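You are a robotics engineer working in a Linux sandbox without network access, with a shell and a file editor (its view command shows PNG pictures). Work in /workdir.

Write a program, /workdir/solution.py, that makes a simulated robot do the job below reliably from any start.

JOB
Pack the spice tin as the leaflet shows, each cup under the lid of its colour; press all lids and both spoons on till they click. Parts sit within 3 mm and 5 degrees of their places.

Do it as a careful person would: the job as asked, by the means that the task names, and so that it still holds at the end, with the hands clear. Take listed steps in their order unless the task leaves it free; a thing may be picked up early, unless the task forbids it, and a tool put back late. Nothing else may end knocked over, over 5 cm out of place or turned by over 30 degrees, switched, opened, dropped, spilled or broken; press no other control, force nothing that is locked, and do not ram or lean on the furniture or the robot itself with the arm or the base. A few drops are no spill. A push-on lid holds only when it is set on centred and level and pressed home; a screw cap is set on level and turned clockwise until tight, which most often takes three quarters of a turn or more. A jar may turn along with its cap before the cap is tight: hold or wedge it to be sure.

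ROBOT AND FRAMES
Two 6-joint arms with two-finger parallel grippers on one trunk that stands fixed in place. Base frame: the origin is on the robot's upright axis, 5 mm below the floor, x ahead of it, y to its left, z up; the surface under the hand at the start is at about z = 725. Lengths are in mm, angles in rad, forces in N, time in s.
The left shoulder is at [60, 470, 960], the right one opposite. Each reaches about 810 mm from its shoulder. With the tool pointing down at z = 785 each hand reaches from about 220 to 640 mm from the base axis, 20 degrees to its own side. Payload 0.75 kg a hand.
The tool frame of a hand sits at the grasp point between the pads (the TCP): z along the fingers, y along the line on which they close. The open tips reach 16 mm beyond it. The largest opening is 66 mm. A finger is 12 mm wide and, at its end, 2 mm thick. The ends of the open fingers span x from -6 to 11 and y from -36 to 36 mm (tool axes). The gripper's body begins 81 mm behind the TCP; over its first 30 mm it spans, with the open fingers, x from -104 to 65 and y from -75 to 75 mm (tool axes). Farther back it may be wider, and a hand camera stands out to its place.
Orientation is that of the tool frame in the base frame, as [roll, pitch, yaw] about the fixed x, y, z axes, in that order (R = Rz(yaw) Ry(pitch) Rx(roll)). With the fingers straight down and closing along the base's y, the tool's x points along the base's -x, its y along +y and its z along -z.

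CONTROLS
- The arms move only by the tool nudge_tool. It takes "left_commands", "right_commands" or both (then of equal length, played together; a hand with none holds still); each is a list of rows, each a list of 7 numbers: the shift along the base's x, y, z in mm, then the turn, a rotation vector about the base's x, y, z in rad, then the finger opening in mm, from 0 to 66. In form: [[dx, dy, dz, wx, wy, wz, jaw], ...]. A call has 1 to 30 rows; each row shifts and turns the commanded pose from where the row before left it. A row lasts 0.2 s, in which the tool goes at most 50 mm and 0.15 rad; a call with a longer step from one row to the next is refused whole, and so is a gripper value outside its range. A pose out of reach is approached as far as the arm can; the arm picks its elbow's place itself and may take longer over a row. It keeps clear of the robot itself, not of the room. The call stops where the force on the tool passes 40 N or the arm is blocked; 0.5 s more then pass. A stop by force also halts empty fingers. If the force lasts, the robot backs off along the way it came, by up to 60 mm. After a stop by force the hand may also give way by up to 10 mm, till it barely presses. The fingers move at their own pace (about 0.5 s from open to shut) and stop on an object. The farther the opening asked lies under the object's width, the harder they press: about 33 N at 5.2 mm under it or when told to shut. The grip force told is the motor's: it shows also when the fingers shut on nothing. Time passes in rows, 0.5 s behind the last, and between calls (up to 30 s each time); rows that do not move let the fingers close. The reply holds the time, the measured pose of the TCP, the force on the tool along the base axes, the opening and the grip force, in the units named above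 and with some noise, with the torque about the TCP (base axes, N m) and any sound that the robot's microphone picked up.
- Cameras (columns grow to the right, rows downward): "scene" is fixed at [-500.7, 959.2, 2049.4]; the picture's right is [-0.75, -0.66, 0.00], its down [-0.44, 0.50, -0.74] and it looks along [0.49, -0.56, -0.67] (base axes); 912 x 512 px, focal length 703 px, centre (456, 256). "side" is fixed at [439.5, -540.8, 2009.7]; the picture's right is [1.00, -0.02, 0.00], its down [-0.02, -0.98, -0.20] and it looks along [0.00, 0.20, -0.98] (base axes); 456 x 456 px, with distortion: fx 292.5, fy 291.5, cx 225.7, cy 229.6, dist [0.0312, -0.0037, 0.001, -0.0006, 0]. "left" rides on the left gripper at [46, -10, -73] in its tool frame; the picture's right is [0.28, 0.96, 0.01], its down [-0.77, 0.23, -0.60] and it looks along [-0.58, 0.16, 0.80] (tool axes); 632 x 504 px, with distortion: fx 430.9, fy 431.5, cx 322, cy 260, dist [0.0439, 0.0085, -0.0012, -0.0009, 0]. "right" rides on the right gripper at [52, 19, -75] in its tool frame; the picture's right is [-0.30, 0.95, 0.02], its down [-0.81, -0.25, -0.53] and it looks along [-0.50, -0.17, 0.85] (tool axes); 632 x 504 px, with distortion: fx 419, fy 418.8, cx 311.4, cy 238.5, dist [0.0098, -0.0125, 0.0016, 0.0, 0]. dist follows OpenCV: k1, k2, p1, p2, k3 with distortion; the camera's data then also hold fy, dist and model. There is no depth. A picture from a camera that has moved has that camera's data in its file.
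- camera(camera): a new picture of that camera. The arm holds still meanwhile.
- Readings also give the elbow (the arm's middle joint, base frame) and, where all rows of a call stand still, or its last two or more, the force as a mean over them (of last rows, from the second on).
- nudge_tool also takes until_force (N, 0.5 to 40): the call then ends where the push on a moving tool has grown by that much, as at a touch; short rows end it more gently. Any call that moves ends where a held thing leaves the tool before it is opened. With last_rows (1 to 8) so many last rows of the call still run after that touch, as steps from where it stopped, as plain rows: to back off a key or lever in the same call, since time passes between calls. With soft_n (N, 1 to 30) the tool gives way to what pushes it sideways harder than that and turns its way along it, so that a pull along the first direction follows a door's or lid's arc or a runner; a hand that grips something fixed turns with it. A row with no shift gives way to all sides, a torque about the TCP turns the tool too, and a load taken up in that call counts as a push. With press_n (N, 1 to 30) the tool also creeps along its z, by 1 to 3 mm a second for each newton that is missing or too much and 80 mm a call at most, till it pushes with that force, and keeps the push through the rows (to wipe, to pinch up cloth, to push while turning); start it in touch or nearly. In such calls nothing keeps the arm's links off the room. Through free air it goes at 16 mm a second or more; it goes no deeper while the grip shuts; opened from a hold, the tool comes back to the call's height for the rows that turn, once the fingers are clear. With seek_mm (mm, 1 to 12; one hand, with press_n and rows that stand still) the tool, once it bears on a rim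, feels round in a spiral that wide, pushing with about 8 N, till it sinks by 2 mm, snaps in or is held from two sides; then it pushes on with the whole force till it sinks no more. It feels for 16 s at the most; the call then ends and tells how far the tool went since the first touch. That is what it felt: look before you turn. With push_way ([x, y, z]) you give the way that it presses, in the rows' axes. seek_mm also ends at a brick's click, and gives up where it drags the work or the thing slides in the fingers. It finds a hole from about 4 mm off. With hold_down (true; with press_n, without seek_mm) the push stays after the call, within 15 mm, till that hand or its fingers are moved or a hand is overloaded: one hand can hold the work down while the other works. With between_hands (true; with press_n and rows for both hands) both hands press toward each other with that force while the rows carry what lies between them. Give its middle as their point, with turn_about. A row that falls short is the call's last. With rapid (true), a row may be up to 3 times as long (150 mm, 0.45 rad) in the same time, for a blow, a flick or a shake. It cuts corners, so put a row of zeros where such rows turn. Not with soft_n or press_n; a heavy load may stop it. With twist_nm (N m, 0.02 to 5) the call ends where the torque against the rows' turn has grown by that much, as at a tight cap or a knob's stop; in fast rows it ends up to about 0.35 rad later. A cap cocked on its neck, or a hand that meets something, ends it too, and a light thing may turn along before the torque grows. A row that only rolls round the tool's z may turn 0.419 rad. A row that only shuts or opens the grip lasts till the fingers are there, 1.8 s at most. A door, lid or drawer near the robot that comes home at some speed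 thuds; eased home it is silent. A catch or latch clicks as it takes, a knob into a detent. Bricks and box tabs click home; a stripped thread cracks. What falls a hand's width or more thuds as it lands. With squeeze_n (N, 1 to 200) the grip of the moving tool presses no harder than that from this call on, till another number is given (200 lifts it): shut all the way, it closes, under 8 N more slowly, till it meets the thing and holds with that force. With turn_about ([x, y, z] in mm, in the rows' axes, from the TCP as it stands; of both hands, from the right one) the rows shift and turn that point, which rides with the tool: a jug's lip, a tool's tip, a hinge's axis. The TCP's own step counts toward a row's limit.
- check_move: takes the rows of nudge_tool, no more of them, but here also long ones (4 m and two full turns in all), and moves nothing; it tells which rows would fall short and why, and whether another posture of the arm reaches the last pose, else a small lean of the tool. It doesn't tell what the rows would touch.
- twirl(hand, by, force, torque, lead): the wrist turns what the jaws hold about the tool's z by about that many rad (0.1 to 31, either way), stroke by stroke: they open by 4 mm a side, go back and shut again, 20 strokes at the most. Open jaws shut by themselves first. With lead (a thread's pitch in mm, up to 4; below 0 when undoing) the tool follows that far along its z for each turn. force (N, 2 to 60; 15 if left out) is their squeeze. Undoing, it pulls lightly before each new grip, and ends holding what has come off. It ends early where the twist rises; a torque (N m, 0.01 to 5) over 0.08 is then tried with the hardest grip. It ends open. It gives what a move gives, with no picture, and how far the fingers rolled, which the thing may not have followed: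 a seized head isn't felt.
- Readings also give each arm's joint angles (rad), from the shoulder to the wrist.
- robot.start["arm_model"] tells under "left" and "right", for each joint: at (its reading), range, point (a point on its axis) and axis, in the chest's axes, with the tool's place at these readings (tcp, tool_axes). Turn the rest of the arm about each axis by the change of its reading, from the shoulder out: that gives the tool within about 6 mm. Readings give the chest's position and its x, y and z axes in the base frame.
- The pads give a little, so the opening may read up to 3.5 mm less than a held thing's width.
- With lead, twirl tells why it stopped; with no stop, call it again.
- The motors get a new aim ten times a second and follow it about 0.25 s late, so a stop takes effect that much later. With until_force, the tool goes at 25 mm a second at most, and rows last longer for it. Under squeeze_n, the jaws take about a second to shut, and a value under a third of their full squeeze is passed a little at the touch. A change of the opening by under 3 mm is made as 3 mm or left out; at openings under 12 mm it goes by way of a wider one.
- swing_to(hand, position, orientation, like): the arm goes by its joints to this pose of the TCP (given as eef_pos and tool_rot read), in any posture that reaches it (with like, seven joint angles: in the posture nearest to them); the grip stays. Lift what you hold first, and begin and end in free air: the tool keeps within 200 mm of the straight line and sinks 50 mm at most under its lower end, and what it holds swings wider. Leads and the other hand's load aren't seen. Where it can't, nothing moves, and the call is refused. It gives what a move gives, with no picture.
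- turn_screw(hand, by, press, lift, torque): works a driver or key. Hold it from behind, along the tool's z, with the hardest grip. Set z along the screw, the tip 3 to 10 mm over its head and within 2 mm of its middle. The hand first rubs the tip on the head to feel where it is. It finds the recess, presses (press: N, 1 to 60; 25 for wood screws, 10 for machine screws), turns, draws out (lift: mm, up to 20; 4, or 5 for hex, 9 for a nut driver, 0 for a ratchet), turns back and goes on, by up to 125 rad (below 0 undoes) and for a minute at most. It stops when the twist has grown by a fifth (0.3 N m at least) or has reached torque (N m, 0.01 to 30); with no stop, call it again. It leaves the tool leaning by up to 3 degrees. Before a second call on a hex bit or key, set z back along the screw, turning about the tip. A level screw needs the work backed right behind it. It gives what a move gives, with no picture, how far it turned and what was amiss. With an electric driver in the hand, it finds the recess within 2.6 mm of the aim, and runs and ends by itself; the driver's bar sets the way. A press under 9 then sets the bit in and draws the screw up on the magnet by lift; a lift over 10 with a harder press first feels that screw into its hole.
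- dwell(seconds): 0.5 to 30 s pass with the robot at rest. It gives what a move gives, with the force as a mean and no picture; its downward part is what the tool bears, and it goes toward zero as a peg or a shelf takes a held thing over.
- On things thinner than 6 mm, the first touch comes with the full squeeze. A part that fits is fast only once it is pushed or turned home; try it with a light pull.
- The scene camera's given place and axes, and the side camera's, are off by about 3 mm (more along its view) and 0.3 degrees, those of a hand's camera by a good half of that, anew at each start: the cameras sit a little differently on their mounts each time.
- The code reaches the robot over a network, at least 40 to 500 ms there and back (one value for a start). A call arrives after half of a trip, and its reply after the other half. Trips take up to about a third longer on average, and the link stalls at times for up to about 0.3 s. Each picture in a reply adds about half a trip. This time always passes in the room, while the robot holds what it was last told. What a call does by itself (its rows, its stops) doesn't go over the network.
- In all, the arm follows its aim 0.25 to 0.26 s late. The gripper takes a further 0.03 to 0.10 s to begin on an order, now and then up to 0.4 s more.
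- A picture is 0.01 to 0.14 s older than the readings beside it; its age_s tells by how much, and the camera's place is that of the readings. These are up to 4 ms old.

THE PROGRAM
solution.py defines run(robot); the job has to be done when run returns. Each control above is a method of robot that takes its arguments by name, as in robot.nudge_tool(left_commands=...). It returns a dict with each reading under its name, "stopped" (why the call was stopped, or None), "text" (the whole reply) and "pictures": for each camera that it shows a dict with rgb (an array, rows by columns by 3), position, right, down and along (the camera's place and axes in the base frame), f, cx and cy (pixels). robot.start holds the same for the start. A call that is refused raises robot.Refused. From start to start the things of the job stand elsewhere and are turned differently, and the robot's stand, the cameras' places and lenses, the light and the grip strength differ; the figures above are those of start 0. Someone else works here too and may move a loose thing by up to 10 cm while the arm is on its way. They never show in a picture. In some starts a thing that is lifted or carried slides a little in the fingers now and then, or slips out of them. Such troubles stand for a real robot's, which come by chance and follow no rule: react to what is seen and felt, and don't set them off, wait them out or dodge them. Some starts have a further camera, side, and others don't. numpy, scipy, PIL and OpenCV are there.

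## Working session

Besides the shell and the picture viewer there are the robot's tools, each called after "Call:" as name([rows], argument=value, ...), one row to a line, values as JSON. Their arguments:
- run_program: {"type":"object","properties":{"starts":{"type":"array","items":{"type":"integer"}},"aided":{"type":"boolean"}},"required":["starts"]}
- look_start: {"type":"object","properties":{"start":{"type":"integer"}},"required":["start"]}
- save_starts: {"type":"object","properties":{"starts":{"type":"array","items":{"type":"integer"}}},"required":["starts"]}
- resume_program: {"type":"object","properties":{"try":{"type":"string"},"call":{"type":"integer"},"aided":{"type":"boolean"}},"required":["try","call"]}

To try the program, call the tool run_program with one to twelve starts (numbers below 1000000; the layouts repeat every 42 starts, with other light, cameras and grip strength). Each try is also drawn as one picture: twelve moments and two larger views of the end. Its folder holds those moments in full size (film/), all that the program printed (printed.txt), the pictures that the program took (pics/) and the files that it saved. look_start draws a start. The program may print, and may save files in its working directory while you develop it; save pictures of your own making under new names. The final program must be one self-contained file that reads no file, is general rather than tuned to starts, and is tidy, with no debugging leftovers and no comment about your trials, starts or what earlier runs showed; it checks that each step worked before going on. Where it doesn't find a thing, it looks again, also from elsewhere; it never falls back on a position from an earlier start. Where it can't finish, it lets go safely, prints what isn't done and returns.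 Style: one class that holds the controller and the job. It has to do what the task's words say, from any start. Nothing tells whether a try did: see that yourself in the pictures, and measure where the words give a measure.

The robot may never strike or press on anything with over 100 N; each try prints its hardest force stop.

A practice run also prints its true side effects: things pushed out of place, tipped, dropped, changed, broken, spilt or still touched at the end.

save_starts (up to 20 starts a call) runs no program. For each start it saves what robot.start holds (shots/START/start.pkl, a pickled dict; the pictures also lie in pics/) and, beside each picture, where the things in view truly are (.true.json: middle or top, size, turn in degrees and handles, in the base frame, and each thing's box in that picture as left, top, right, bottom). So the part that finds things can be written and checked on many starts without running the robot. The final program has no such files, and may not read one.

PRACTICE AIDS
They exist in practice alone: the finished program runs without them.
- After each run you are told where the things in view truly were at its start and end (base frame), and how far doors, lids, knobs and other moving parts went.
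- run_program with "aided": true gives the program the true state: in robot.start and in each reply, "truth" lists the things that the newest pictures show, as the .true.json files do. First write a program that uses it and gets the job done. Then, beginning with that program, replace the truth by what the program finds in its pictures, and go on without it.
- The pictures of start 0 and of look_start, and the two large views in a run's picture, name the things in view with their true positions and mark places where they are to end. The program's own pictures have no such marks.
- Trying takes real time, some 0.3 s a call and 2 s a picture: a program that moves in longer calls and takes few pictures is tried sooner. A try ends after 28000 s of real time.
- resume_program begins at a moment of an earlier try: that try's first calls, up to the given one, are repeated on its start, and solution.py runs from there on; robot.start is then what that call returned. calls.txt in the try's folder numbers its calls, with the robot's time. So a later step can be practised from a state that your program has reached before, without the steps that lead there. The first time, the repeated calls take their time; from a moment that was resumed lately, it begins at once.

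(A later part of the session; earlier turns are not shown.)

Call:
run_program(starts=[134,127,131,135,136,139,145,147,149,155,156,161], aided=true)

```text
start 134: the program ran to its end; ended at 1448 s after 877 calls; force stops 0; side effects: none; picture: runs/055_start134/film.png
truly, at the start (base frame, mm): round spice tin middle [505.0, -58.0, 746.0], turned -86.0 degrees; salt cup middle [491.0, -238.0, 740.0], turned -83.0 degrees; turmeric cup middle [557.0, -385.0, 740.0], turned 15.0 degrees; mustard cup middle [476.0, -325.0, 740.0], turned -84.0 degrees; chilli cup middle [615.0, -330.0, 740.0], turned 42.0 degrees; cardamom cup middle [619.0, -265.0, 740.0], turned -153.0 degrees; masala cup middle [562.0, -212.0, 740.0], turned 174.0 degrees; cumin cup middle [552.0, -281.0, 740.0], turned -5.0 degrees; white cup lid middle [491.0, 318.0, 731.0], turned -45.0 degrees; yellow cup lid middle [514.0, 384.0, 731.0], turned -84.0 degrees; black cup lid middle [568.0, 322.0, 731.0], turned -91.0 degrees; red cup lid middle [451.0, 371.0, 731.0], turned 10.0 degrees; green cup lid middle [593.0, 381.0, 731.0], turned 87.0 degrees; orange cup lid middle [533.0, 453.0, 731.0], turned -102.0 degrees; brown cup lid middle [452.0, 439.0, 731.0], turned -141.0 degrees; glass tin lid middle [559.0, 182.0, 739.0], turned 25.0 degrees
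truly, at the end (base frame, mm): round spice tin middle [449.0, -13.0, 746.0], turned -90.0 degrees; salt cup middle [449.0, -14.0, 739.0], turned -68.0 degrees; turmeric cup middle [411.0, -50.0, 739.0], turned 34.0 degrees; mustard cup middle [462.0, -62.0, 739.0], turned 6.0 degrees; chilli cup middle [500.0, -28.0, 739.0], turned 28.0 degrees; cardamom cup middle [485.0, 24.0, 739.0], turned -124.0 degrees; masala cup middle [436.0, 38.0, 739.0], turned -127.0 degrees; cumin cup middle [397.0, 2.0, 739.0], turned -36.0 degrees; white cup lid middle [449.0, -14.0, 761.0], turned -30.0 degrees; yellow cup lid middle [411.0, -50.0, 761.0], turned -170.0 degrees; black cup lid middle [462.0, -62.0, 761.0], turned -100.0 degrees; red cup lid middle [500.0, -28.0, 761.0], turned -82.0 degrees; green cup lid middle [485.0, 24.0, 761.0], turned 58.0 degrees; orange cup lid middle [436.0, 38.0, 761.0], turned -147.0 degrees; brown cup lid middle [397.0, 2.0, 761.0], turned 174.0 degrees; glass tin lid middle [449.0, -13.0, 781.0], turned 44.0 degrees
66 survey size 0.948 [508.2 -66.8 716.7] [602, 699]
T 144 r0/0 fingers missed the yellow cup
  seek 147 151 yellow cup [ 0.4 40.9  1. ] tilt 0.00
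T 151 r0/0 yellow cup was moved
T 164 r0/6 tin is not where it was
T 423 l3/42 yellow lid caught on an edge
T 581 l1/18 orange lid caught on an edge
bl2.1 or2.7 643-680 tidy 2.3 1.5
T 727 l3/36 second spoon sits askew in the fingers
T 731 l3/36 second spoon sits askew in the fingers
T 735 l3/36 second spoon sits askew in the fingers
  seek 749 754 second spoon [ 1.   0.8 -0. ] tilt 0.00
T 837 l4/30 first spoon did not click
END 877 1448.1

start 127: the program ran to its end; ended at 1328 s after 794 calls; force stops 0; side effects: none; picture: runs/055_start127/film.png
truly, at the start (base frame, mm): round spice tin middle [470.0, -58.0, 754.0], turned -87.0 degrees; salt cup middle [451.0, -285.0, 747.0], turned 92.0 degrees; turmeric cup middle [530.0, -243.0, 747.0], turned -131.0 degrees; mustard cup middle [464.0, -206.0, 747.0], turned -97.0 degrees; chilli cup middle [529.0, -325.0, 747.0], turned 127.0 degrees; cardamom cup middle [466.0, -371.0, 747.0], turned 169.0 degrees; masala cup middle [387.0, -245.0, 747.0], turned 156.0 degrees; cumin cup middle [400.0, -342.0, 747.0], turned -5.0 degrees; white cup lid middle [282.0, 370.0, 738.0], turned 47.0 degrees; yellow cup lid middle [427.0, 406.0, 738.0], turned -77.0 degrees; black cup lid middle [362.0, 395.0, 738.0], turned 52.0 degrees; red cup lid middle [385.0, 457.0, 738.0], turned 32.0 degrees; green cup lid middle [344.0, 303.0, 738.0], turned -49.0 degrees; orange cup lid middle [431.0, 335.0, 738.0], turned -148.0 degrees; brown cup lid middle [319.0, 452.0, 738.0], turned 51.0 degrees; glass tin lid middle [417.0, 171.0, 747.0], turned 90.0 degrees
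truly, at the end (base frame, mm): round spice tin middle [390.0, -37.0, 754.0], turned -89.0 degrees; salt cup middle [390.0, -36.0, 747.0], turned 126.0 degrees; turmeric cup middle [389.0, -96.0, 747.0], turned -70.0 degrees; mustard cup middle [439.0, -68.0, 747.0], turned -149.0 degrees; chilli cup middle [442.0, -11.0, 747.0], turned 142.0 degrees; cardamom cup middle [392.0, 20.0, 747.0], turned -56.0 degrees; masala cup middle [341.0, -5.0, 747.0], turned -84.0 degrees; cumin cup middle [339.0, -65.0, 747.0], turned 9.0 degrees; white cup lid middle [390.0, -36.0, 770.0], turned 93.0 degrees; yellow cup lid middle [389.0, -96.0, 770.0], turned -61.0 degrees; black cup lid middle [439.0, -68.0, 770.0], turned -70.0 degrees; red cup lid middle [442.0, -11.0, 770.0], turned -72.0 degrees; green cup lid middle [392.0, 20.0, 770.0], turned -76.0 degrees; orange cup lid middle [341.0, -5.0, 770.0], turned 167.0 degrees; brown cup lid middle [339.0, -65.0, 770.0], turned -78.0 degrees; glass tin lid middle [390.0, -37.0, 793.0], turned 88.0 degrees
66 survey size 1.054 [470.9 -58.7 725.7] [581, 669]
  ! 213 {'stopped': 'stopped in row 6 (right hand): the held thing left the tool; the commanded pose is
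T 213 r1/30 right arm was stopped: stopped in row 6 (right
  seek 219 223 green cup [  9.6 -33.2   3.8] tilt 0.00
T 232 r4/30 fingers did not get down to the green cup
T 349 l2/30 white lid caught on an edge
T 470 l2/36 red lid caught on an edge
T 552 l1/6 orange lid caught on an edge
re1.8 622-642 tidy 2.0 1.5
T 760 l2/6 first spoon lies off its place
T 760 l2/6 first spoon did not click
END 794 1328.0

start 131: the program ran to its end; ended at 1613 s after 902 calls; force stops 0; side effects: none; picture: runs/055_start131/film.png
truly, at the start (base frame, mm): round spice tin middle [438.0, 24.0, 738.0], turned -93.0 degrees; salt cup middle [473.0, -275.0, 732.0], turned 171.0 degrees; turmeric cup middle [342.0, -227.0, 732.0], turned 164.0 degrees; mustard cup middle [360.0, -310.0, 732.0], turned -41.0 degrees; chilli cup middle [384.0, -162.0, 732.0], turned -48.0 degrees; cardamom cup middle [423.0, -331.0, 732.0], turned 30.0 degrees; masala cup middle [477.0, -168.0, 732.0], turned 102.0 degrees; cumin cup middle [407.0, -243.0, 732.0], turned -4.0 degrees; white cup lid middle [452.0, 446.0, 723.0], turned -55.0 degrees; yellow cup lid middle [439.0, 383.0, 723.0], turned 125.0 degrees; black cup lid middle [317.0, 444.0, 723.0], turned 69.0 degrees; red cup lid middle [448.0, 518.0, 723.0], turned 1.0 degrees; green cup lid middle [395.0, 457.0, 723.0], turned -53.0 degrees; orange cup lid middle [379.0, 396.0, 723.0], turned 176.0 degrees; brown cup lid middle [359.0, 503.0, 723.0], turned 171.0 degrees; glass tin lid middle [438.0, 258.0, 731.0], turned 58.0 degrees
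truly, at the end (base frame, mm): round spice tin middle [364.0, -15.0, 738.0], turned -92.0 degrees; salt cup middle [365.0, -14.0, 731.0], turned -160.0 degrees; turmeric cup middle [313.0, -14.0, 731.0], turned 117.0 degrees; mustard cup middle [338.0, -59.0, 731.0], turned -11.0 degrees; chilli cup middle [389.0, -59.0, 731.0], turned 27.0 degrees; cardamom cup middle [416.0, -15.0, 731.0], turned 14.0 degrees; masala cup middle [390.0, 30.0, 731.0], turned 132.0 degrees; cumin cup middle [338.0, 30.0, 731.0], turned 101.0 degrees; white cup lid middle [365.0, -14.0, 752.0], turned -114.0 degrees; yellow cup lid middle [313.0, -14.0, 752.0], turned 78.0 degrees; black cup lid middle [338.0, -59.0, 752.0], turned -78.0 degrees; red cup lid middle [389.0, -59.0, 752.0], turned -43.0 degrees; green cup lid middle [416.0, -15.0, 752.0], turned -164.0 degrees; orange cup lid middle [390.0, 30.0, 752.0], turned 132.0 degrees; brown cup lid middle [338.0, 30.0, 752.0], turned 109.0 degrees; glass tin lid middle [364.0, -15.0, 772.0], turned 0.0 degrees
66 survey size 0.931 [429.4  26.3 710.2] [618, 577]
T 293 r1/18 fingers missed the brown cup
  seek 296 300 brown cup [ 72.6 -68.9   0.1] tilt 0.00
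T 300 r1/18 brown cup was moved
T 461 l2/30 red lid caught on an edge
T 465 l2/30 red lid cannot be set down as it is held
T 469 l2/30 red lid cannot be set down as it is held
  seek 483 488 red lid [ 0.6 -0.3 -0.3] tilt 0.00
T 571 l2/24 green lid could not be lined up
ye3.0 re1.6 bl1.7 664-734 tidy 2.5 1.2
T 792 l5/12 first spoon caught on an edge
T 871 l3/18 second spoon caught on an edge
END 902 1612.6

start 135: the program ran to its end; ended at 1276 s after 754 calls; force stops 0; side effects: none; picture: runs/055_start135/film.png
truly, at the start (base frame, mm): round spice tin middle [514.0, -19.0, 755.0], turned -76.0 degrees; salt cup middle [541.0, -260.0, 748.0], turned -131.0 degrees; turmeric cup middle [497.0, -309.0, 748.0], turned -149.0 degrees; mustard cup middle [616.0, -260.0, 748.0], turned 47.0 degrees; chilli cup middle [470.0, -238.0, 748.0], turned 136.0 degrees; cardamom cup middle [585.0, -328.0, 748.0], turned -97.0 degrees; masala cup middle [596.0, -192.0, 748.0], turned 152.0 degrees; cumin cup middle [526.0, -176.0, 748.0], turned -78.0 degrees; white cup lid middle [541.0, 458.0, 740.0], turned 101.0 degrees; yellow cup lid middle [447.0, 350.0, 740.0], turned 31.0 degrees; black cup lid middle [471.0, 434.0, 740.0], turned 150.0 degrees; red cup lid middle [487.0, 492.0, 740.0], turned -45.0 degrees; green cup lid middle [424.0, 490.0, 740.0], turned -80.0 degrees; orange cup lid middle [413.0, 408.0, 740.0], turned -26.0 degrees; brown cup lid middle [524.0, 384.0, 740.0], turned 147.0 degrees; glass tin lid middle [539.0, 232.0, 748.0], turned 92.0 degrees
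truly, at the end (base frame, mm): round spice tin middle [452.0, -24.0, 755.0], turned -77.0 degrees; salt cup middle [453.0, -24.0, 748.0], turned -115.0 degrees; turmeric cup middle [414.0, -63.0, 748.0], turned -120.0 degrees; mustard cup middle [466.0, -76.0, 748.0], turned 137.0 degrees; chilli cup middle [505.0, -37.0, 748.0], turned 150.0 degrees; cardamom cup middle [491.0, 14.0, 748.0], turned -21.0 degrees; masala cup middle [439.0, 28.0, 748.0], turned -149.0 degrees; cumin cup middle [400.0, -11.0, 748.0], turned -123.0 degrees; white cup lid middle [453.0, -24.0, 770.0], turned 27.0 degrees; yellow cup lid middle [414.0, -63.0, 770.0], turned 46.0 degrees; black cup lid middle [466.0, -76.0, 770.0], turned 29.0 degrees; red cup lid middle [505.0, -37.0, 770.0], turned -150.0 degrees; green cup lid middle [491.0, 14.0, 770.0], turned 177.0 degrees; orange cup lid middle [439.0, 28.0, 770.0], turned -57.0 degrees; brown cup lid middle [400.0, -11.0, 770.0], turned 103.0 degrees; glass tin lid middle [452.0, -24.0, 790.0], turned 45.0 degrees
66 survey size 0.971 [514.7 -19.3 728.5] [640, 667]
T 538 l1/24 brown lid caught on an edge
or1.5 566-587 tidy 1.2 1.2
T 692 l3/30 first spoon sits askew in the fingers
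T 696 l3/30 first spoon sits askew in the fingers
T 700 l3/30 first spoon sits askew in the fingers
  seek 714 719 first spoon [ 0.3 -0.7 -0.2] tilt 0.00
END 754 1275.6

start 136: the program ran to its end; ended at 877 s after 355 calls; force stops 0; side effects: masala turmeric on the floor; picture: runs/055_start136/film.png
truly, at the start (base frame, mm): round spice tin middle [505.0, 59.0, 741.0], turned -108.0 degrees; salt cup middle [512.0, -107.0, 734.0], turned 173.0 degrees; turmeric cup middle [447.0, -213.0, 734.0], turned 117.0 degrees; mustard cup middle [597.0, -203.0, 734.0], turned -14.0 degrees; chilli cup middle [539.0, -247.0, 734.0], turned -166.0 degrees; cardamom cup middle [538.0, -164.0, 734.0], turned 69.0 degrees; masala cup middle [604.0, -136.0, 734.0], turned 46.0 degrees; cumin cup middle [450.0, -146.0, 734.0], turned 60.0 degrees; white cup lid middle [493.0, 446.0, 726.0], turned 19.0 degrees; yellow cup lid middle [444.0, 511.0, 726.0], turned 140.0 degrees; black cup lid middle [593.0, 505.0, 726.0], turned 115.0 degrees; red cup lid middle [523.0, 496.0, 726.0], turned 155.0 degrees; green cup lid middle [564.0, 423.0, 726.0], turned 36.0 degrees; orange cup lid middle [488.0, 557.0, 726.0], turned -168.0 degrees; brown cup lid middle [552.0, 547.0, 726.0], turned -124.0 degrees; glass tin lid middle [536.0, 291.0, 734.0], turned -144.0 degrees
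truly, at the end (base frame, mm): round spice tin middle [446.0, 108.0, 741.0], turned -110.0 degrees; salt cup middle [446.0, 108.0, 734.0], turned -143.0 degrees; turmeric cup middle [431.0, -217.0, 19.0], turned -65.0 degrees; mustard cup middle [597.0, -203.0, 734.0], turned -14.0 degrees; chilli cup middle [539.0, -247.0, 734.0], turned -166.0 degrees; cardamom cup middle [538.0, -164.0, 734.0], turned 69.0 degrees; masala cup middle [604.0, -136.0, 734.0], turned 46.0 degrees; cumin cup middle [450.0, -146.0, 734.0], turned 60.0 degrees; white cup lid middle [493.0, 446.0, 726.0], turned 19.0 degrees; yellow cup lid middle [444.0, 511.0, 726.0], turned 140.0 degrees; black cup lid middle [593.0, 505.0, 726.0], turned 115.0 degrees; red cup lid middle [523.0, 496.0, 726.0], turned 155.0 degrees; green cup lid middle [564.0, 423.0, 726.0], turned 36.0 degrees; orange cup lid middle [488.0, 557.0, 726.0], turned -168.0 degrees; brown cup lid middle [552.0, 547.0, 726.0], turned -124.0 degrees; glass tin lid middle [536.0, 291.0, 734.0], turned -144.0 degrees
66 survey size 0.941 [502.9  60.2 713.5] [690, 603]
  ! 162 {'stopped': 'stopped in row 11 (left hand): the held thing left the tool; the commanded pose is
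T 162 l1/18 left arm was stopped: stopped in row 11 (left 
  seek 168 186 yellow cup [0. 0. 0.] tilt 0.00
T 186 l1/18 yellow cup was not found
  seek 189 207 yellow cup [0. 0. 0.] tilt 0.00
T 207 l3/0 yellow cup was not found
  seek 210 228 yellow cup [0. 0. 0.] tilt 0.00
T 228 l3/0 yellow cup was not found
  seek 231 249 yellow cup [0. 0. 0.] tilt 0.00
T 249 l3/0 yellow cup was not found
  seek 252 270 yellow cup [0. 0. 0.] tilt 0.00
T 270 l3/0 yellow cup was not found
  seek 273 291 yellow cup [0. 0. 0.] tilt 0.00
T 291 l3/0 yellow cup was not found
  seek 294 312 yellow cup [0. 0. 0.] tilt 0.00
T 312 l3/0 yellow cup was not found
  seek 315 333 yellow cup [0. 0. 0.] tilt 0.00
T 333 l3/0 yellow cup was not found
  seek 336 354 yellow cup [0. 0. 0.] tilt 0.00
T 354 l3/0 yellow cup was not found
Stopped because the yellow cup was not found. Not packed: yellow cup, black cup, red cup, green cup, orange cup, brown cup, white lid, yellow lid, black lid, red lid, green lid, orange lid, brown lid, glass lid, first spoon, second spoon.
END 355 877.0

start 139: the program ran to its end; ended at 1351 s after 774 calls; force stops 0; side effects: none; picture: runs/055_start139/film.png
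truly, at the start (base frame, mm): round spice tin middle [366.0, -167.0, 747.0], turned 95.0 degrees; salt cup middle [551.0, -346.0, 739.0], turned 109.0 degrees; turmeric cup middle [457.0, -495.0, 739.0], turned -54.0 degrees; mustard cup middle [409.0, -448.0, 739.0], turned -174.0 degrees; chilli cup middle [454.0, -323.0, 739.0], turned -67.0 degrees; cardamom cup middle [544.0, -453.0, 739.0], turned -32.0 degrees; masala cup middle [481.0, -397.0, 739.0], turned 122.0 degrees; cumin cup middle [393.0, -350.0, 739.0], turned -55.0 degrees; white cup lid middle [303.0, 292.0, 731.0], turned -179.0 degrees; yellow cup lid middle [346.0, 225.0, 731.0], turned 36.0 degrees; black cup lid middle [403.0, 366.0, 731.0], turned 91.0 degrees; red cup lid middle [459.0, 325.0, 731.0], turned 106.0 degrees; green cup lid middle [420.0, 259.0, 731.0], turned 63.0 degrees; orange cup lid middle [324.0, 357.0, 731.0], turned 98.0 degrees; brown cup lid middle [381.0, 307.0, 731.0], turned -30.0 degrees; glass tin lid middle [432.0, 93.0, 739.0], turned -72.0 degrees
truly, at the end (base frame, mm): round spice tin middle [352.0, -115.0, 747.0], turned 98.0 degrees; salt cup middle [352.0, -116.0, 740.0], turned 140.0 degrees; turmeric cup middle [298.0, -102.0, 740.0], turned -70.0 degrees; mustard cup middle [314.0, -154.0, 740.0], turned -128.0 degrees; chilli cup middle [367.0, -169.0, 740.0], turned 23.0 degrees; cardamom cup middle [405.0, -128.0, 740.0], turned -47.0 degrees; masala cup middle [391.0, -74.0, 740.0], turned 151.0 degrees; cumin cup middle [338.0, -61.0, 740.0], turned 34.0 degrees; white cup lid middle [352.0, -116.0, 762.0], turned 76.0 degrees; yellow cup lid middle [298.0, -102.0, 762.0], turned 67.0 degrees; black cup lid middle [314.0, -154.0,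 762.0], turned 31.0 degrees; red cup lid middle [367.0, -169.0, 762.0], turned 47.0 degrees; green cup lid middle [405.0, -128.0, 762.0], turned 18.0 degrees; orange cup lid middle [391.0, -74.0, 762.0], turned 159.0 degrees; brown cup lid middle [338.0, -61.0, 762.0], turned -15.0 degrees; glass tin lid middle [352.0, -115.0, 783.0], turned -15.0 degrees
66 survey size 1.006 [ 366.  -166.3  717.8] [431, 705]
T 386 l2/30 yellow lid caught on an edge
br2.9 652-672 tidy 2.2 1.4
END 774 1350.4

start 145: the program ran to its end; ended at 1284 s after 836 calls; force stops 0; side effects: none; picture: runs/055_start145/film.png
truly, at the start (base frame, mm): round spice tin middle [481.0, -20.0, 743.0], turned -82.0 degrees; salt cup middle [635.0, -303.0, 736.0], turned -81.0 degrees; turmeric cup middle [572.0, -261.0, 736.0], turned 98.0 degrees; mustard cup middle [554.0, -346.0, 736.0], turned -146.0 degrees; chilli cup middle [507.0, -222.0, 736.0], turned 176.0 degrees; cardamom cup middle [621.0, -213.0, 736.0], turned -174.0 degrees; masala cup middle [576.0, -160.0, 736.0], turned -49.0 degrees; cumin cup middle [505.0, -292.0, 736.0], turned -43.0 degrees; white cup lid middle [407.0, 360.0, 727.0], turned 1.0 degrees; yellow cup lid middle [354.0, 410.0, 727.0], turned -76.0 degrees; black cup lid middle [506.0, 438.0, 727.0], turned -31.0 degrees; red cup lid middle [375.0, 480.0, 727.0], turned 7.0 degrees; green cup lid middle [456.0, 493.0, 727.0], turned -130.0 degrees; orange cup lid middle [475.0, 364.0, 727.0], turned 13.0 degrees; brown cup lid middle [427.0, 421.0, 727.0], turned -179.0 degrees; glass tin lid middle [488.0, 204.0, 736.0], turned -161.0 degrees
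truly, at the end (base frame, mm): round spice tin middle [464.0, -23.0, 743.0], turned -83.0 degrees; salt cup middle [466.0, -23.0, 736.0], turned -51.0 degrees; turmeric cup middle [426.0, -64.0, 736.0], turned 127.0 degrees; mustard cup middle [480.0, -79.0, 736.0], turned -41.0 degrees; chilli cup middle [519.0, -37.0, 736.0], turned -169.0 degrees; cardamom cup middle [505.0, 18.0, 736.0], turned -161.0 degrees; masala cup middle [450.0, 34.0, 736.0], turned 12.0 degrees; cumin cup middle [410.0, -9.0, 736.0], turned -75.0 degrees; white cup lid middle [466.0, -23.0, 759.0], turned -89.0 degrees; yellow cup lid middle [426.0, -64.0, 759.0], turned 164.0 degrees; black cup lid middle [480.0, -79.0, 759.0], turned -34.0 degrees; red cup lid middle [519.0, -37.0, 759.0], turned -119.0 degrees; green cup lid middle [505.0, 18.0, 759.0], turned 121.0 degrees; orange cup lid middle [450.0, 34.0, 759.0], turned -17.0 degrees; brown cup lid middle [410.0, -9.0, 759.0], turned -173.0 degrees; glass tin lid middle [464.0, -23.0, 781.0], turned -135.0 degrees
66 survey size 1.033 [478.8 -22.9 713.2] [612, 646]
  ! 288 {'stopped': 'stopped in row 9 (right hand): the held thing left the tool; the commanded pose is
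T 288 r1/24 right arm was stopped: stopped in row 9 (right
  seek 294 298 brown cup [ 5.6 -9.3  3.5] tilt 0.00
  seek 301 305 brown cup [84.  32.1  0. ] tilt 0.00
T 305 r5/30 brown cup was moved
T 446 l12/60 black lid caught on an edge
T 524 l2/42 green lid caught on an edge
T 602 l1/24 fingers did not get down to the brown lid
gr2.2 or2.3 639-680 tidy 1.7 1.5
T 758 l3/36 first spoon caught on an edge
END 836 1283.8

start 147: the program ran to its end; ended at 1199 s after 765 calls; force stops 0; side effects: none; picture: runs/055_start147/film.png
truly, at the start (base frame, mm): round spice tin middle [503.0, -89.0, 737.0], turned -83.0 degrees; salt cup middle [429.0, -294.0, 731.0], turned -171.0 degrees; turmeric cup middle [383.0, -227.0, 731.0], turned -107.0 degrees; mustard cup middle [446.0, -223.0, 731.0], turned 34.0 degrees; chilli cup middle [518.0, -327.0, 731.0], turned 43.0 degrees; cardamom cup middle [424.0, -369.0, 731.0], turned 111.0 degrees; masala cup middle [361.0, -327.0, 731.0], turned -13.0 degrees; cumin cup middle [532.0, -260.0, 731.0], turned -168.0 degrees; white cup lid middle [505.0, 390.0, 723.0], turned -101.0 degrees; yellow cup lid middle [651.0, 362.0, 723.0], turned -133.0 degrees; black cup lid middle [541.0, 445.0, 723.0], turned -89.0 degrees; red cup lid middle [593.0, 307.0, 723.0], turned 135.0 degrees; green cup lid middle [510.0, 309.0, 723.0], turned 102.0 degrees; orange cup lid middle [574.0, 383.0, 723.0], turned 25.0 degrees; brown cup lid middle [610.0, 442.0, 723.0], turned 113.0 degrees; glass tin lid middle [560.0, 177.0, 730.0], turned 110.0 degrees
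truly, at the end (base frame, mm): round spice tin middle [423.0, -30.0, 737.0], turned -88.0 degrees; salt cup middle [424.0, -30.0, 731.0], turned -158.0 degrees; turmeric cup middle [462.0, 7.0, 731.0], turned -45.0 degrees; mustard cup middle [412.0, 22.0, 731.0], turned 92.0 degrees; chilli cup middle [373.0, -15.0, 731.0], turned 14.0 degrees; cardamom cup middle [385.0, -64.0, 731.0], turned 142.0 degrees; masala cup middle [436.0, -80.0, 731.0], turned 62.0 degrees; cumin cup middle [474.0, -45.0, 731.0], turned 162.0 degrees; white cup lid middle [424.0, -30.0, 752.0], turned -134.0 degrees; yellow cup lid middle [462.0, 7.0, 752.0], turned -163.0 degrees; black cup lid middle [412.0, 22.0, 752.0], turned -134.0 degrees; red cup lid middle [373.0, -15.0, 752.0], turned 89.0 degrees; green cup lid middle [385.0, -64.0, 752.0], turned 87.0 degrees; orange cup lid middle [436.0, -80.0, 752.0], turned 11.0 degrees; brown cup lid middle [474.0, -45.0, 752.0], turned 95.0 degrees; glass tin lid middle [423.0, -30.0, 772.0], turned 42.0 degrees
66 survey size 0.943 [498.7 -88.5 710.7] [581, 710]
T 216 r0/6 fingers did not get down to the red cup
T 382 l2/30 white lid caught on an edge
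T 397 l2/30 white lid caught on an edge
bl1.8 616-643 tidy 1.5 1.2
T 704 l4/42 second spoon caught on an edge
END 765 1199.2

start 149: the program ran to its end; ended at 2670 s after 1216 calls; force stops 0; side effects: none; picture: runs/055_start149/film.png
truly, at the start (base frame, mm): round spice tin middle [551.0, -38.0, 754.0], turned -115.0 degrees; salt cup middle [557.0, -320.0, 747.0], turned 60.0 degrees; turmeric cup middle [414.0, -298.0, 747.0], turned -161.0 degrees; mustard cup middle [577.0, -244.0, 747.0], turned 125.0 degrees; chilli cup middle [508.0, -268.0, 747.0], turned 131.0 degrees; cardamom cup middle [496.0, -184.0, 747.0], turned 64.0 degrees; masala cup middle [490.0, -351.0, 747.0], turned 47.0 degrees; cumin cup middle [448.0, -229.0, 747.0], turned 114.0 degrees; white cup lid middle [503.0, 351.0, 739.0], turned -61.0 degrees; yellow cup lid middle [546.0, 400.0, 739.0], turned -54.0 degrees; black cup lid middle [470.0, 406.0, 739.0], turned -116.0 degrees; red cup lid middle [585.0, 333.0, 739.0], turned 138.0 degrees; green cup lid middle [500.0, 465.0, 739.0], turned 79.0 degrees; orange cup lid middle [579.0, 465.0, 739.0], turned 76.0 degrees; brown cup lid middle [611.0, 394.0, 739.0], turned 126.0 degrees; glass tin lid middle [568.0, 199.0, 747.0], turned 145.0 degrees
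truly, at the end (base frame, mm): round spice tin middle [448.0, -25.0, 754.0], turned -121.0 degrees; salt cup middle [449.0, -23.0, 747.0], turned 87.0 degrees; turmeric cup middle [410.0, -58.0, 747.0], turned -151.0 degrees; mustard cup middle [460.0, -74.0, 747.0], turned -161.0 degrees; chilli cup middle [498.0, -39.0, 747.0], turned 81.0 degrees; cardamom cup middle [487.0, 13.0, 747.0], turned 67.0 degrees; masala cup middle [436.0, 27.0, 747.0], turned 77.0 degrees; cumin cup middle [398.0, -8.0, 747.0], turned 66.0 degrees; white cup lid middle [449.0, -23.0, 768.0], turned -122.0 degrees; yellow cup lid middle [410.0, -58.0, 768.0], turned -133.0 degrees; black cup lid middle [460.0, -74.0, 768.0], turned -105.0 degrees; red cup lid middle [498.0, -39.0, 768.0], turned 78.0 degrees; green cup lid middle [487.0, 13.0, 768.0], turned -8.0 degrees; orange cup lid middle [436.0, 27.0, 768.0], turned 29.0 degrees; brown cup lid middle [398.0, -8.0, 768.0], turned 73.0 degrees; glass tin lid middle [448.0, -25.0, 788.0], turned 42.0 degrees
m was stopped: stopped in row 6 (right
  seek 144 148 yellow cup [5.  1.7 3.2] tilt 0.00
T 236 r2/42 red cup caught on its neighbours
T 436 l3/36 yellow lid caught on an edge
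T 646 l1/18 brown lid caught on an edge
T 669 l1/18 brown lid caught on an edge
gr2.0 re2.0 or1.8 689-741 tidy 2.2 1.5
T 828 l3/30 second spoon sits askew in the fingers
T 832 l3/30 second spoon sits askew in the fingers
T 836 l3/30 second spoon sits askew in the fingers
  seek 850 855 second spoon [0.4 0.6 0.5] tilt 0.00
T 868 l8/30 second spoon sits askew in the fingers
T 872 l8/30 second spoon sits askew in the fingers
T 876 l8/30 second spoon sits askew in the fingers
  seek 890 895 second spoon [ 0.6  0.4 -0.1] tilt 0.00
T 908 l14/30 second spoon sits askew in the fingers
T 912 l14/30 second spoon sits askew in the fingers
T 916 l14/30 second spoon sits askew in the fingers
  seek 930 935 second spoon [0.7 0.5 0.3] tilt 0.00
T 948 l19/30 second spoon sits askew in the fingers
T 952 l19/30 second spoon sits askew in the fingers
T 956 l19/30 second spoon sits askew in the fingers
  seek 970 975 second spoon [0.3 0.5 0.3] tilt 0.00
T 988 l25/30 second spoon sits askew in the fingers
T 992 l25/30 second spoon sits askew in the fingers
T 996 l25/30 second spoon sits askew in the fingers
  seek 1010 1015 second spoon [0.1 0.4 0.7] tilt 0.00
T 1028 l30/30 second spoon sits askew in the fingers
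T 1032 l30/30 second spoon sits askew in the fingers
T 1036 l30/30 second spoon sits askew in the fingers
  seek 1050 1055 second spoon [0.3 0.1 0.3] tilt 0.00
T 1068 l35/30 second spoon sits askew in the fingers
T 1072 l35/30 second spoon sits askew in the fingers
T 1076 l35/30 second spoon sits askew in the fingers
  seek 1090 1095 second spoon [0.8 0.9 0.2] tilt 0.00
T 1108 l41/30 second spoon sits askew in the fingers
T 1112 l41/30 second spoon sits askew in the fingers
T 1116 l41/30 second spoon sits askew in the fingers
  seek 1130 1135 second spoon [0.9 0.6 0.2] tilt 0.00
T 1148 l46/30 second spoon sits askew in the fingers
T 1152 l46/30 second spoon sits askew in the fingers
T 1156 l46/30 second spoon sits askew in the fingers
  seek 1170 1175 second spoon [1.1 0.4 0.2] tilt 0.00
T 1188 l52/30 second spoon sits askew in the fingers
T 1192 l52/30 second spoon sits askew in the fingers
T 1196 l52/30 second spoon sits askew in the fingers
  seek 1210 1215 second spoon [0.6 0.7 0.1] tilt 0.00
Stopped because the second spoon sits askew in the fingers. Not packed: second spoon.
END 1216 2669.4

start 155: the program ran to its end; ended at 1487 s after 788 calls; force stops 0; side effects: none; picture: runs/055_start155/film.png
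truly, at the start (base frame, mm): round spice tin middle [457.0, 65.0, 743.0], turned -93.0 degrees; salt cup middle [487.0, -129.0, 736.0], turned -172.0 degrees; turmeric cup middle [544.0, -184.0, 736.0], turned 54.0 degrees; mustard cup middle [459.0, -280.0, 736.0], turned -48.0 degrees; chilli cup middle [374.0, -228.0, 736.0], turned 52.0 degrees; cardamom cup middle [389.0, -144.0, 736.0], turned -45.0 degrees; masala cup middle [463.0, -211.0, 736.0], turned 58.0 degrees; cumin cup middle [533.0, -259.0, 736.0], turned -67.0 degrees; white cup lid middle [448.0, 427.0, 728.0], turned 166.0 degrees; yellow cup lid middle [411.0, 559.0, 728.0], turned -6.0 degrees; black cup lid middle [402.0, 493.0, 728.0], turned 163.0 degrees; red cup lid middle [515.0, 440.0, 728.0], turned 160.0 degrees; green cup lid middle [462.0, 504.0, 728.0], turned -45.0 degrees; orange cup lid middle [482.0, 573.0, 728.0], turned 157.0 degrees; brown cup lid middle [531.0, 518.0, 728.0], turned 19.0 degrees; glass tin lid middle [517.0, 295.0, 736.0], turned 170.0 degrees
truly, at the end (base frame, mm): round spice tin middle [428.0, 86.0, 743.0], turned -93.0 degrees; salt cup middle [426.0, 87.0, 736.0], turned -100.0 degrees; turmeric cup middle [378.0, 60.0, 736.0], turned 49.0 degrees; mustard cup middle [425.0, 32.0, 736.0], turned -19.0 degrees; chilli cup middle [474.0, 56.0, 736.0], turned 154.0 degrees; cardamom cup middle [475.0, 112.0, 736.0], turned 109.0 degrees; masala cup middle [429.0, 141.0, 736.0], turned 102.0 degrees; cumin cup middle [382.0, 116.0, 736.0], turned 39.0 degrees; white cup lid middle [426.0, 87.0, 758.0], turned 121.0 degrees; yellow cup lid middle [378.0, 60.0, 758.0], turned -64.0 degrees; black cup lid middle [425.0, 32.0, 758.0], turned 119.0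 degrees; red cup lid middle [474.0, 56.0, 758.0], turned 117.0 degrees; green cup lid middle [475.0, 112.0, 758.0], turned -90.0 degrees; orange cup lid middle [429.0, 141.0, 758.0], turned 96.0 degrees; brown cup lid middle [382.0, 116.0, 758.0], turned -28.0 degrees; glass tin lid middle [428.0, 86.0, 779.0], turned -153.0 degrees
66 survey size 0.983 [458.5  68.4 715.9] [669, 565]
  ! 259 {'stopped': 'stopped in row 9 (right hand): the held thing left the tool; the commanded pose is
T 259 r5/6 right arm was stopped: stopped in row 9 (right
  seek 266 271 green cup [9.4 3.4 2.9] tilt 0.00
653-657 tidy 1.4 1.5
END 788 1486.4

start 156: the program ran to its end; ended at 1516 s after 849 calls; force stops 0; side effects: none; picture: runs/055_start156/film.png
truly, at the start (base frame, mm): round spice tin middle [471.0, 71.0, 746.0], turned -73.0 degrees; salt cup middle [532.0, -232.0, 739.0], turned -98.0 degrees; turmeric cup middle [443.0, -90.0, 739.0], turned -88.0 degrees; mustard cup middle [462.0, -217.0, 739.0], turned -66.0 degrees; chilli cup middle [599.0, -206.0, 739.0], turned -31.0 degrees; cardamom cup middle [578.0, -117.0, 739.0], turned -35.0 degrees; masala cup middle [531.0, -167.0, 739.0], turned 102.0 degrees; cumin cup middle [512.0, -90.0, 739.0], turned -18.0 degrees; white cup lid middle [301.0, 390.0, 731.0], turned -92.0 degrees; yellow cup lid middle [401.0, 492.0, 731.0], turned 143.0 degrees; black cup lid middle [357.0, 538.0, 731.0], turned 175.0 degrees; red cup lid middle [299.0, 512.0, 731.0], turned -4.0 degrees; green cup lid middle [264.0, 458.0, 731.0], turned -125.0 degrees; orange cup lid middle [344.0, 472.0, 731.0], turned 37.0 degrees; brown cup lid middle [413.0, 427.0, 731.0], turned -11.0 degrees; glass tin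 lid middle [427.0, 278.0, 739.0], turned -177.0 degrees
truly, at the end (base frame, mm): round spice tin middle [443.0, 81.0, 746.0], turned -72.0 degrees; salt cup middle [443.0, 81.0, 739.0], turned -7.0 degrees; turmeric cup middle [442.0, 134.0, 739.0], turned -58.0 degrees; mustard cup middle [396.0, 107.0, 739.0], turned 40.0 degrees; chilli cup middle [399.0, 52.0, 739.0], turned -30.0 degrees; cardamom cup middle [445.0, 28.0, 739.0], turned 23.0 degrees; masala cup middle [492.0, 55.0, 739.0], turned 117.0 degrees; cumin cup middle [489.0, 109.0, 739.0], turned 132.0 degrees; white cup lid middle [443.0, 81.0, 761.0], turned -122.0 degrees; yellow cup lid middle [442.0, 134.0, 761.0], turned 97.0 degrees; black cup lid middle [396.0, 107.0, 761.0], turned 116.0 degrees; red cup lid middle [399.0, 52.0, 761.0], turned -64.0 degrees; green cup lid middle [445.0, 28.0, 761.0], turned -36.0 degrees; orange cup lid middle [492.0, 55.0, 761.0], turned -86.0 degrees; brown cup lid middle [489.0, 109.0, 761.0], turned -57.0 degrees; glass tin lid middle [443.0, 81.0, 781.0], turned 94.0 degrees
66 survey size 0.966 [466.9  75.7 719.2] [680, 566]
T 624 l2/24 orange lid caught on an edge
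692-696 tidy 1.6 1.3
T 753 l3/12 second spoon caught on an edge
T 811 l4/24 first spoon caught on an edge
END 849 1515.5

start 161: the program ran to its end; ended at 1177 s after 754 calls; force stops 0; side effects: none; picture: runs/055_start161/film.png
truly, at the start (base frame, mm): round spice tin middle [346.0, -61.0, 754.0], turned 167.0 degrees; salt cup middle [428.0, -335.0, 748.0], turned 54.0 degrees; turmeric cup middle [303.0, -365.0, 748.0], turned 18.0 degrees; mustard cup middle [374.0, -386.0, 748.0], turned 109.0 degrees; chilli cup middle [429.0, -222.0, 748.0], turned 92.0 degrees; cardamom cup middle [366.0, -318.0, 748.0], turned 86.0 degrees; masala cup middle [360.0, -224.0, 748.0], turned 10.0 degrees; cumin cup middle [293.0, -292.0, 748.0], turned 163.0 degrees; white cup lid middle [315.0, 426.0, 739.0], turned -94.0 degrees; yellow cup lid middle [417.0, 298.0, 739.0], turned 69.0 degrees; black cup lid middle [387.0, 419.0, 739.0], turned 107.0 degrees; red cup lid middle [299.0, 361.0, 739.0], turned 74.0 degrees; green cup lid middle [429.0, 362.0, 739.0], turned 80.0 degrees; orange cup lid middle [359.0, 348.0, 739.0], turned -54.0 degrees; brown cup lid middle [339.0, 288.0, 739.0], turned 155.0 degrees; glass tin lid middle [388.0, 162.0, 747.0], turned -13.0 degrees
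truly, at the end (base frame, mm): round spice tin middle [346.0, -60.0, 754.0], turned 167.0 degrees; salt cup middle [347.0, -60.0, 748.0], turned 100.0 degrees; turmeric cup middle [299.0, -86.0, 748.0], turned 17.0 degrees; mustard cup middle [345.0, -113.0, 748.0], turned -177.0 degrees; chilli cup middle [392.0, -90.0, 748.0], turned 33.0 degrees; cardamom cup middle [394.0, -36.0, 748.0], turned 86.0 degrees; masala cup middle [349.0, -8.0, 748.0], turned 54.0 degrees; cumin cup middle [301.0, -32.0, 748.0], turned 104.0 degrees; white cup lid middle [347.0, -60.0, 769.0], turned -69.0 degrees; yellow cup lid middle [299.0, -86.0, 769.0], turned 53.0 degrees; black cup lid middle [345.0, -113.0, 769.0], turned 121.0 degrees; red cup lid middle [392.0, -90.0, 769.0], turned 119.0 degrees; green cup lid middle [394.0, -36.0, 769.0], turned 16.0 degrees; orange cup lid middle [349.0, -8.0, 769.0], turned -100.0 degrees; brown cup lid middle [301.0, -32.0, 769.0], turned 127.0 degrees; glass tin lid middle [346.0, -60.0, 790.0], turned 28.0 degrees
66 survey size 0.974 [346.2 -58.2 724.9] [501, 600]
T 398 l3/48 black lid caught on an edge
T 466 l2/24 fingers missed the green lid
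  seek 469 473 green lid [-18.1 -73.6   0.9] tilt 0.00
T 473 l2/24 green lid was moved
wh2.0 bl1.7 569-604 tidy 2.1 1.4
END 754 1177.3
```

```bash
cd /workdir && ls && ls src dev && wc -l src/*.py && cat dev/build.py && cat v/tr.sh
```

```text
dev
pics
runs
shots
solution.py
src
start0
v
dev:
a_area.py
a_col.py
a_col2.py
a_fric.py
a_lean.py
a_plan.py
a_press.py
a_ring.py
a_spoon.py
a_str.py
a_str2.py
a_white.py
ba0.py
build.py
ed.py
fing.py
fing2.py
fing3.py
fit0.py
kp.py
lib0.py
mock.py
off.py
plot.py
src_v0
src_v1
src_v2
src_v3
src_v4
src_v5
t1.py
t2.py
t3.py
t4.py
t5.py
t6.py
t7.py
tomo.py
top.py
x_chk.py
x_cups.py
x_dev.py
x_fric.py
x_glass.py
x_id.py
x_in.py
x_job.py
x_lid.py
x_log.py
x_spoon.py
x_str.py
x_surv.py
x_surv2.py
x_t.py

src:
a_head.py
b_geom.py
c_calib.py
d_vision.py
e_parts.py
g_control.py
h_see.py
i_plan.py
j_skills.py
k_job.py
   46 src/a_head.py
  240 src/b_geom.py
  104 src/c_calib.py
  202 src/d_vision.py
   72 src/e_parts.py
  142 src/g_control.py
  212 src/h_see.py
  173 src/i_plan.py
  258 src/j_skills.py
  114 src/k_job.py
 1563 total
import sys,glob
s=''.join(open(f).read() for f in sorted(glob.glob('/workdir/src/*.py')))
for f in sys.argv[1:]: s+='\n\n'+open('/workdir/dev/'+f).read()
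open('/workdir/solution.py','w').write(s);compile(s,'solution.py','exec')
#!/bin/bash
awk -v a=$2 -v b=$3 '{n=($1=="!")?$2:$1} n>=a && n<=b' /workdir/runs/$1/trace.txt | sed 's/ spare.*//; s/  */ /g' | cut -c1-${4:-130}
```

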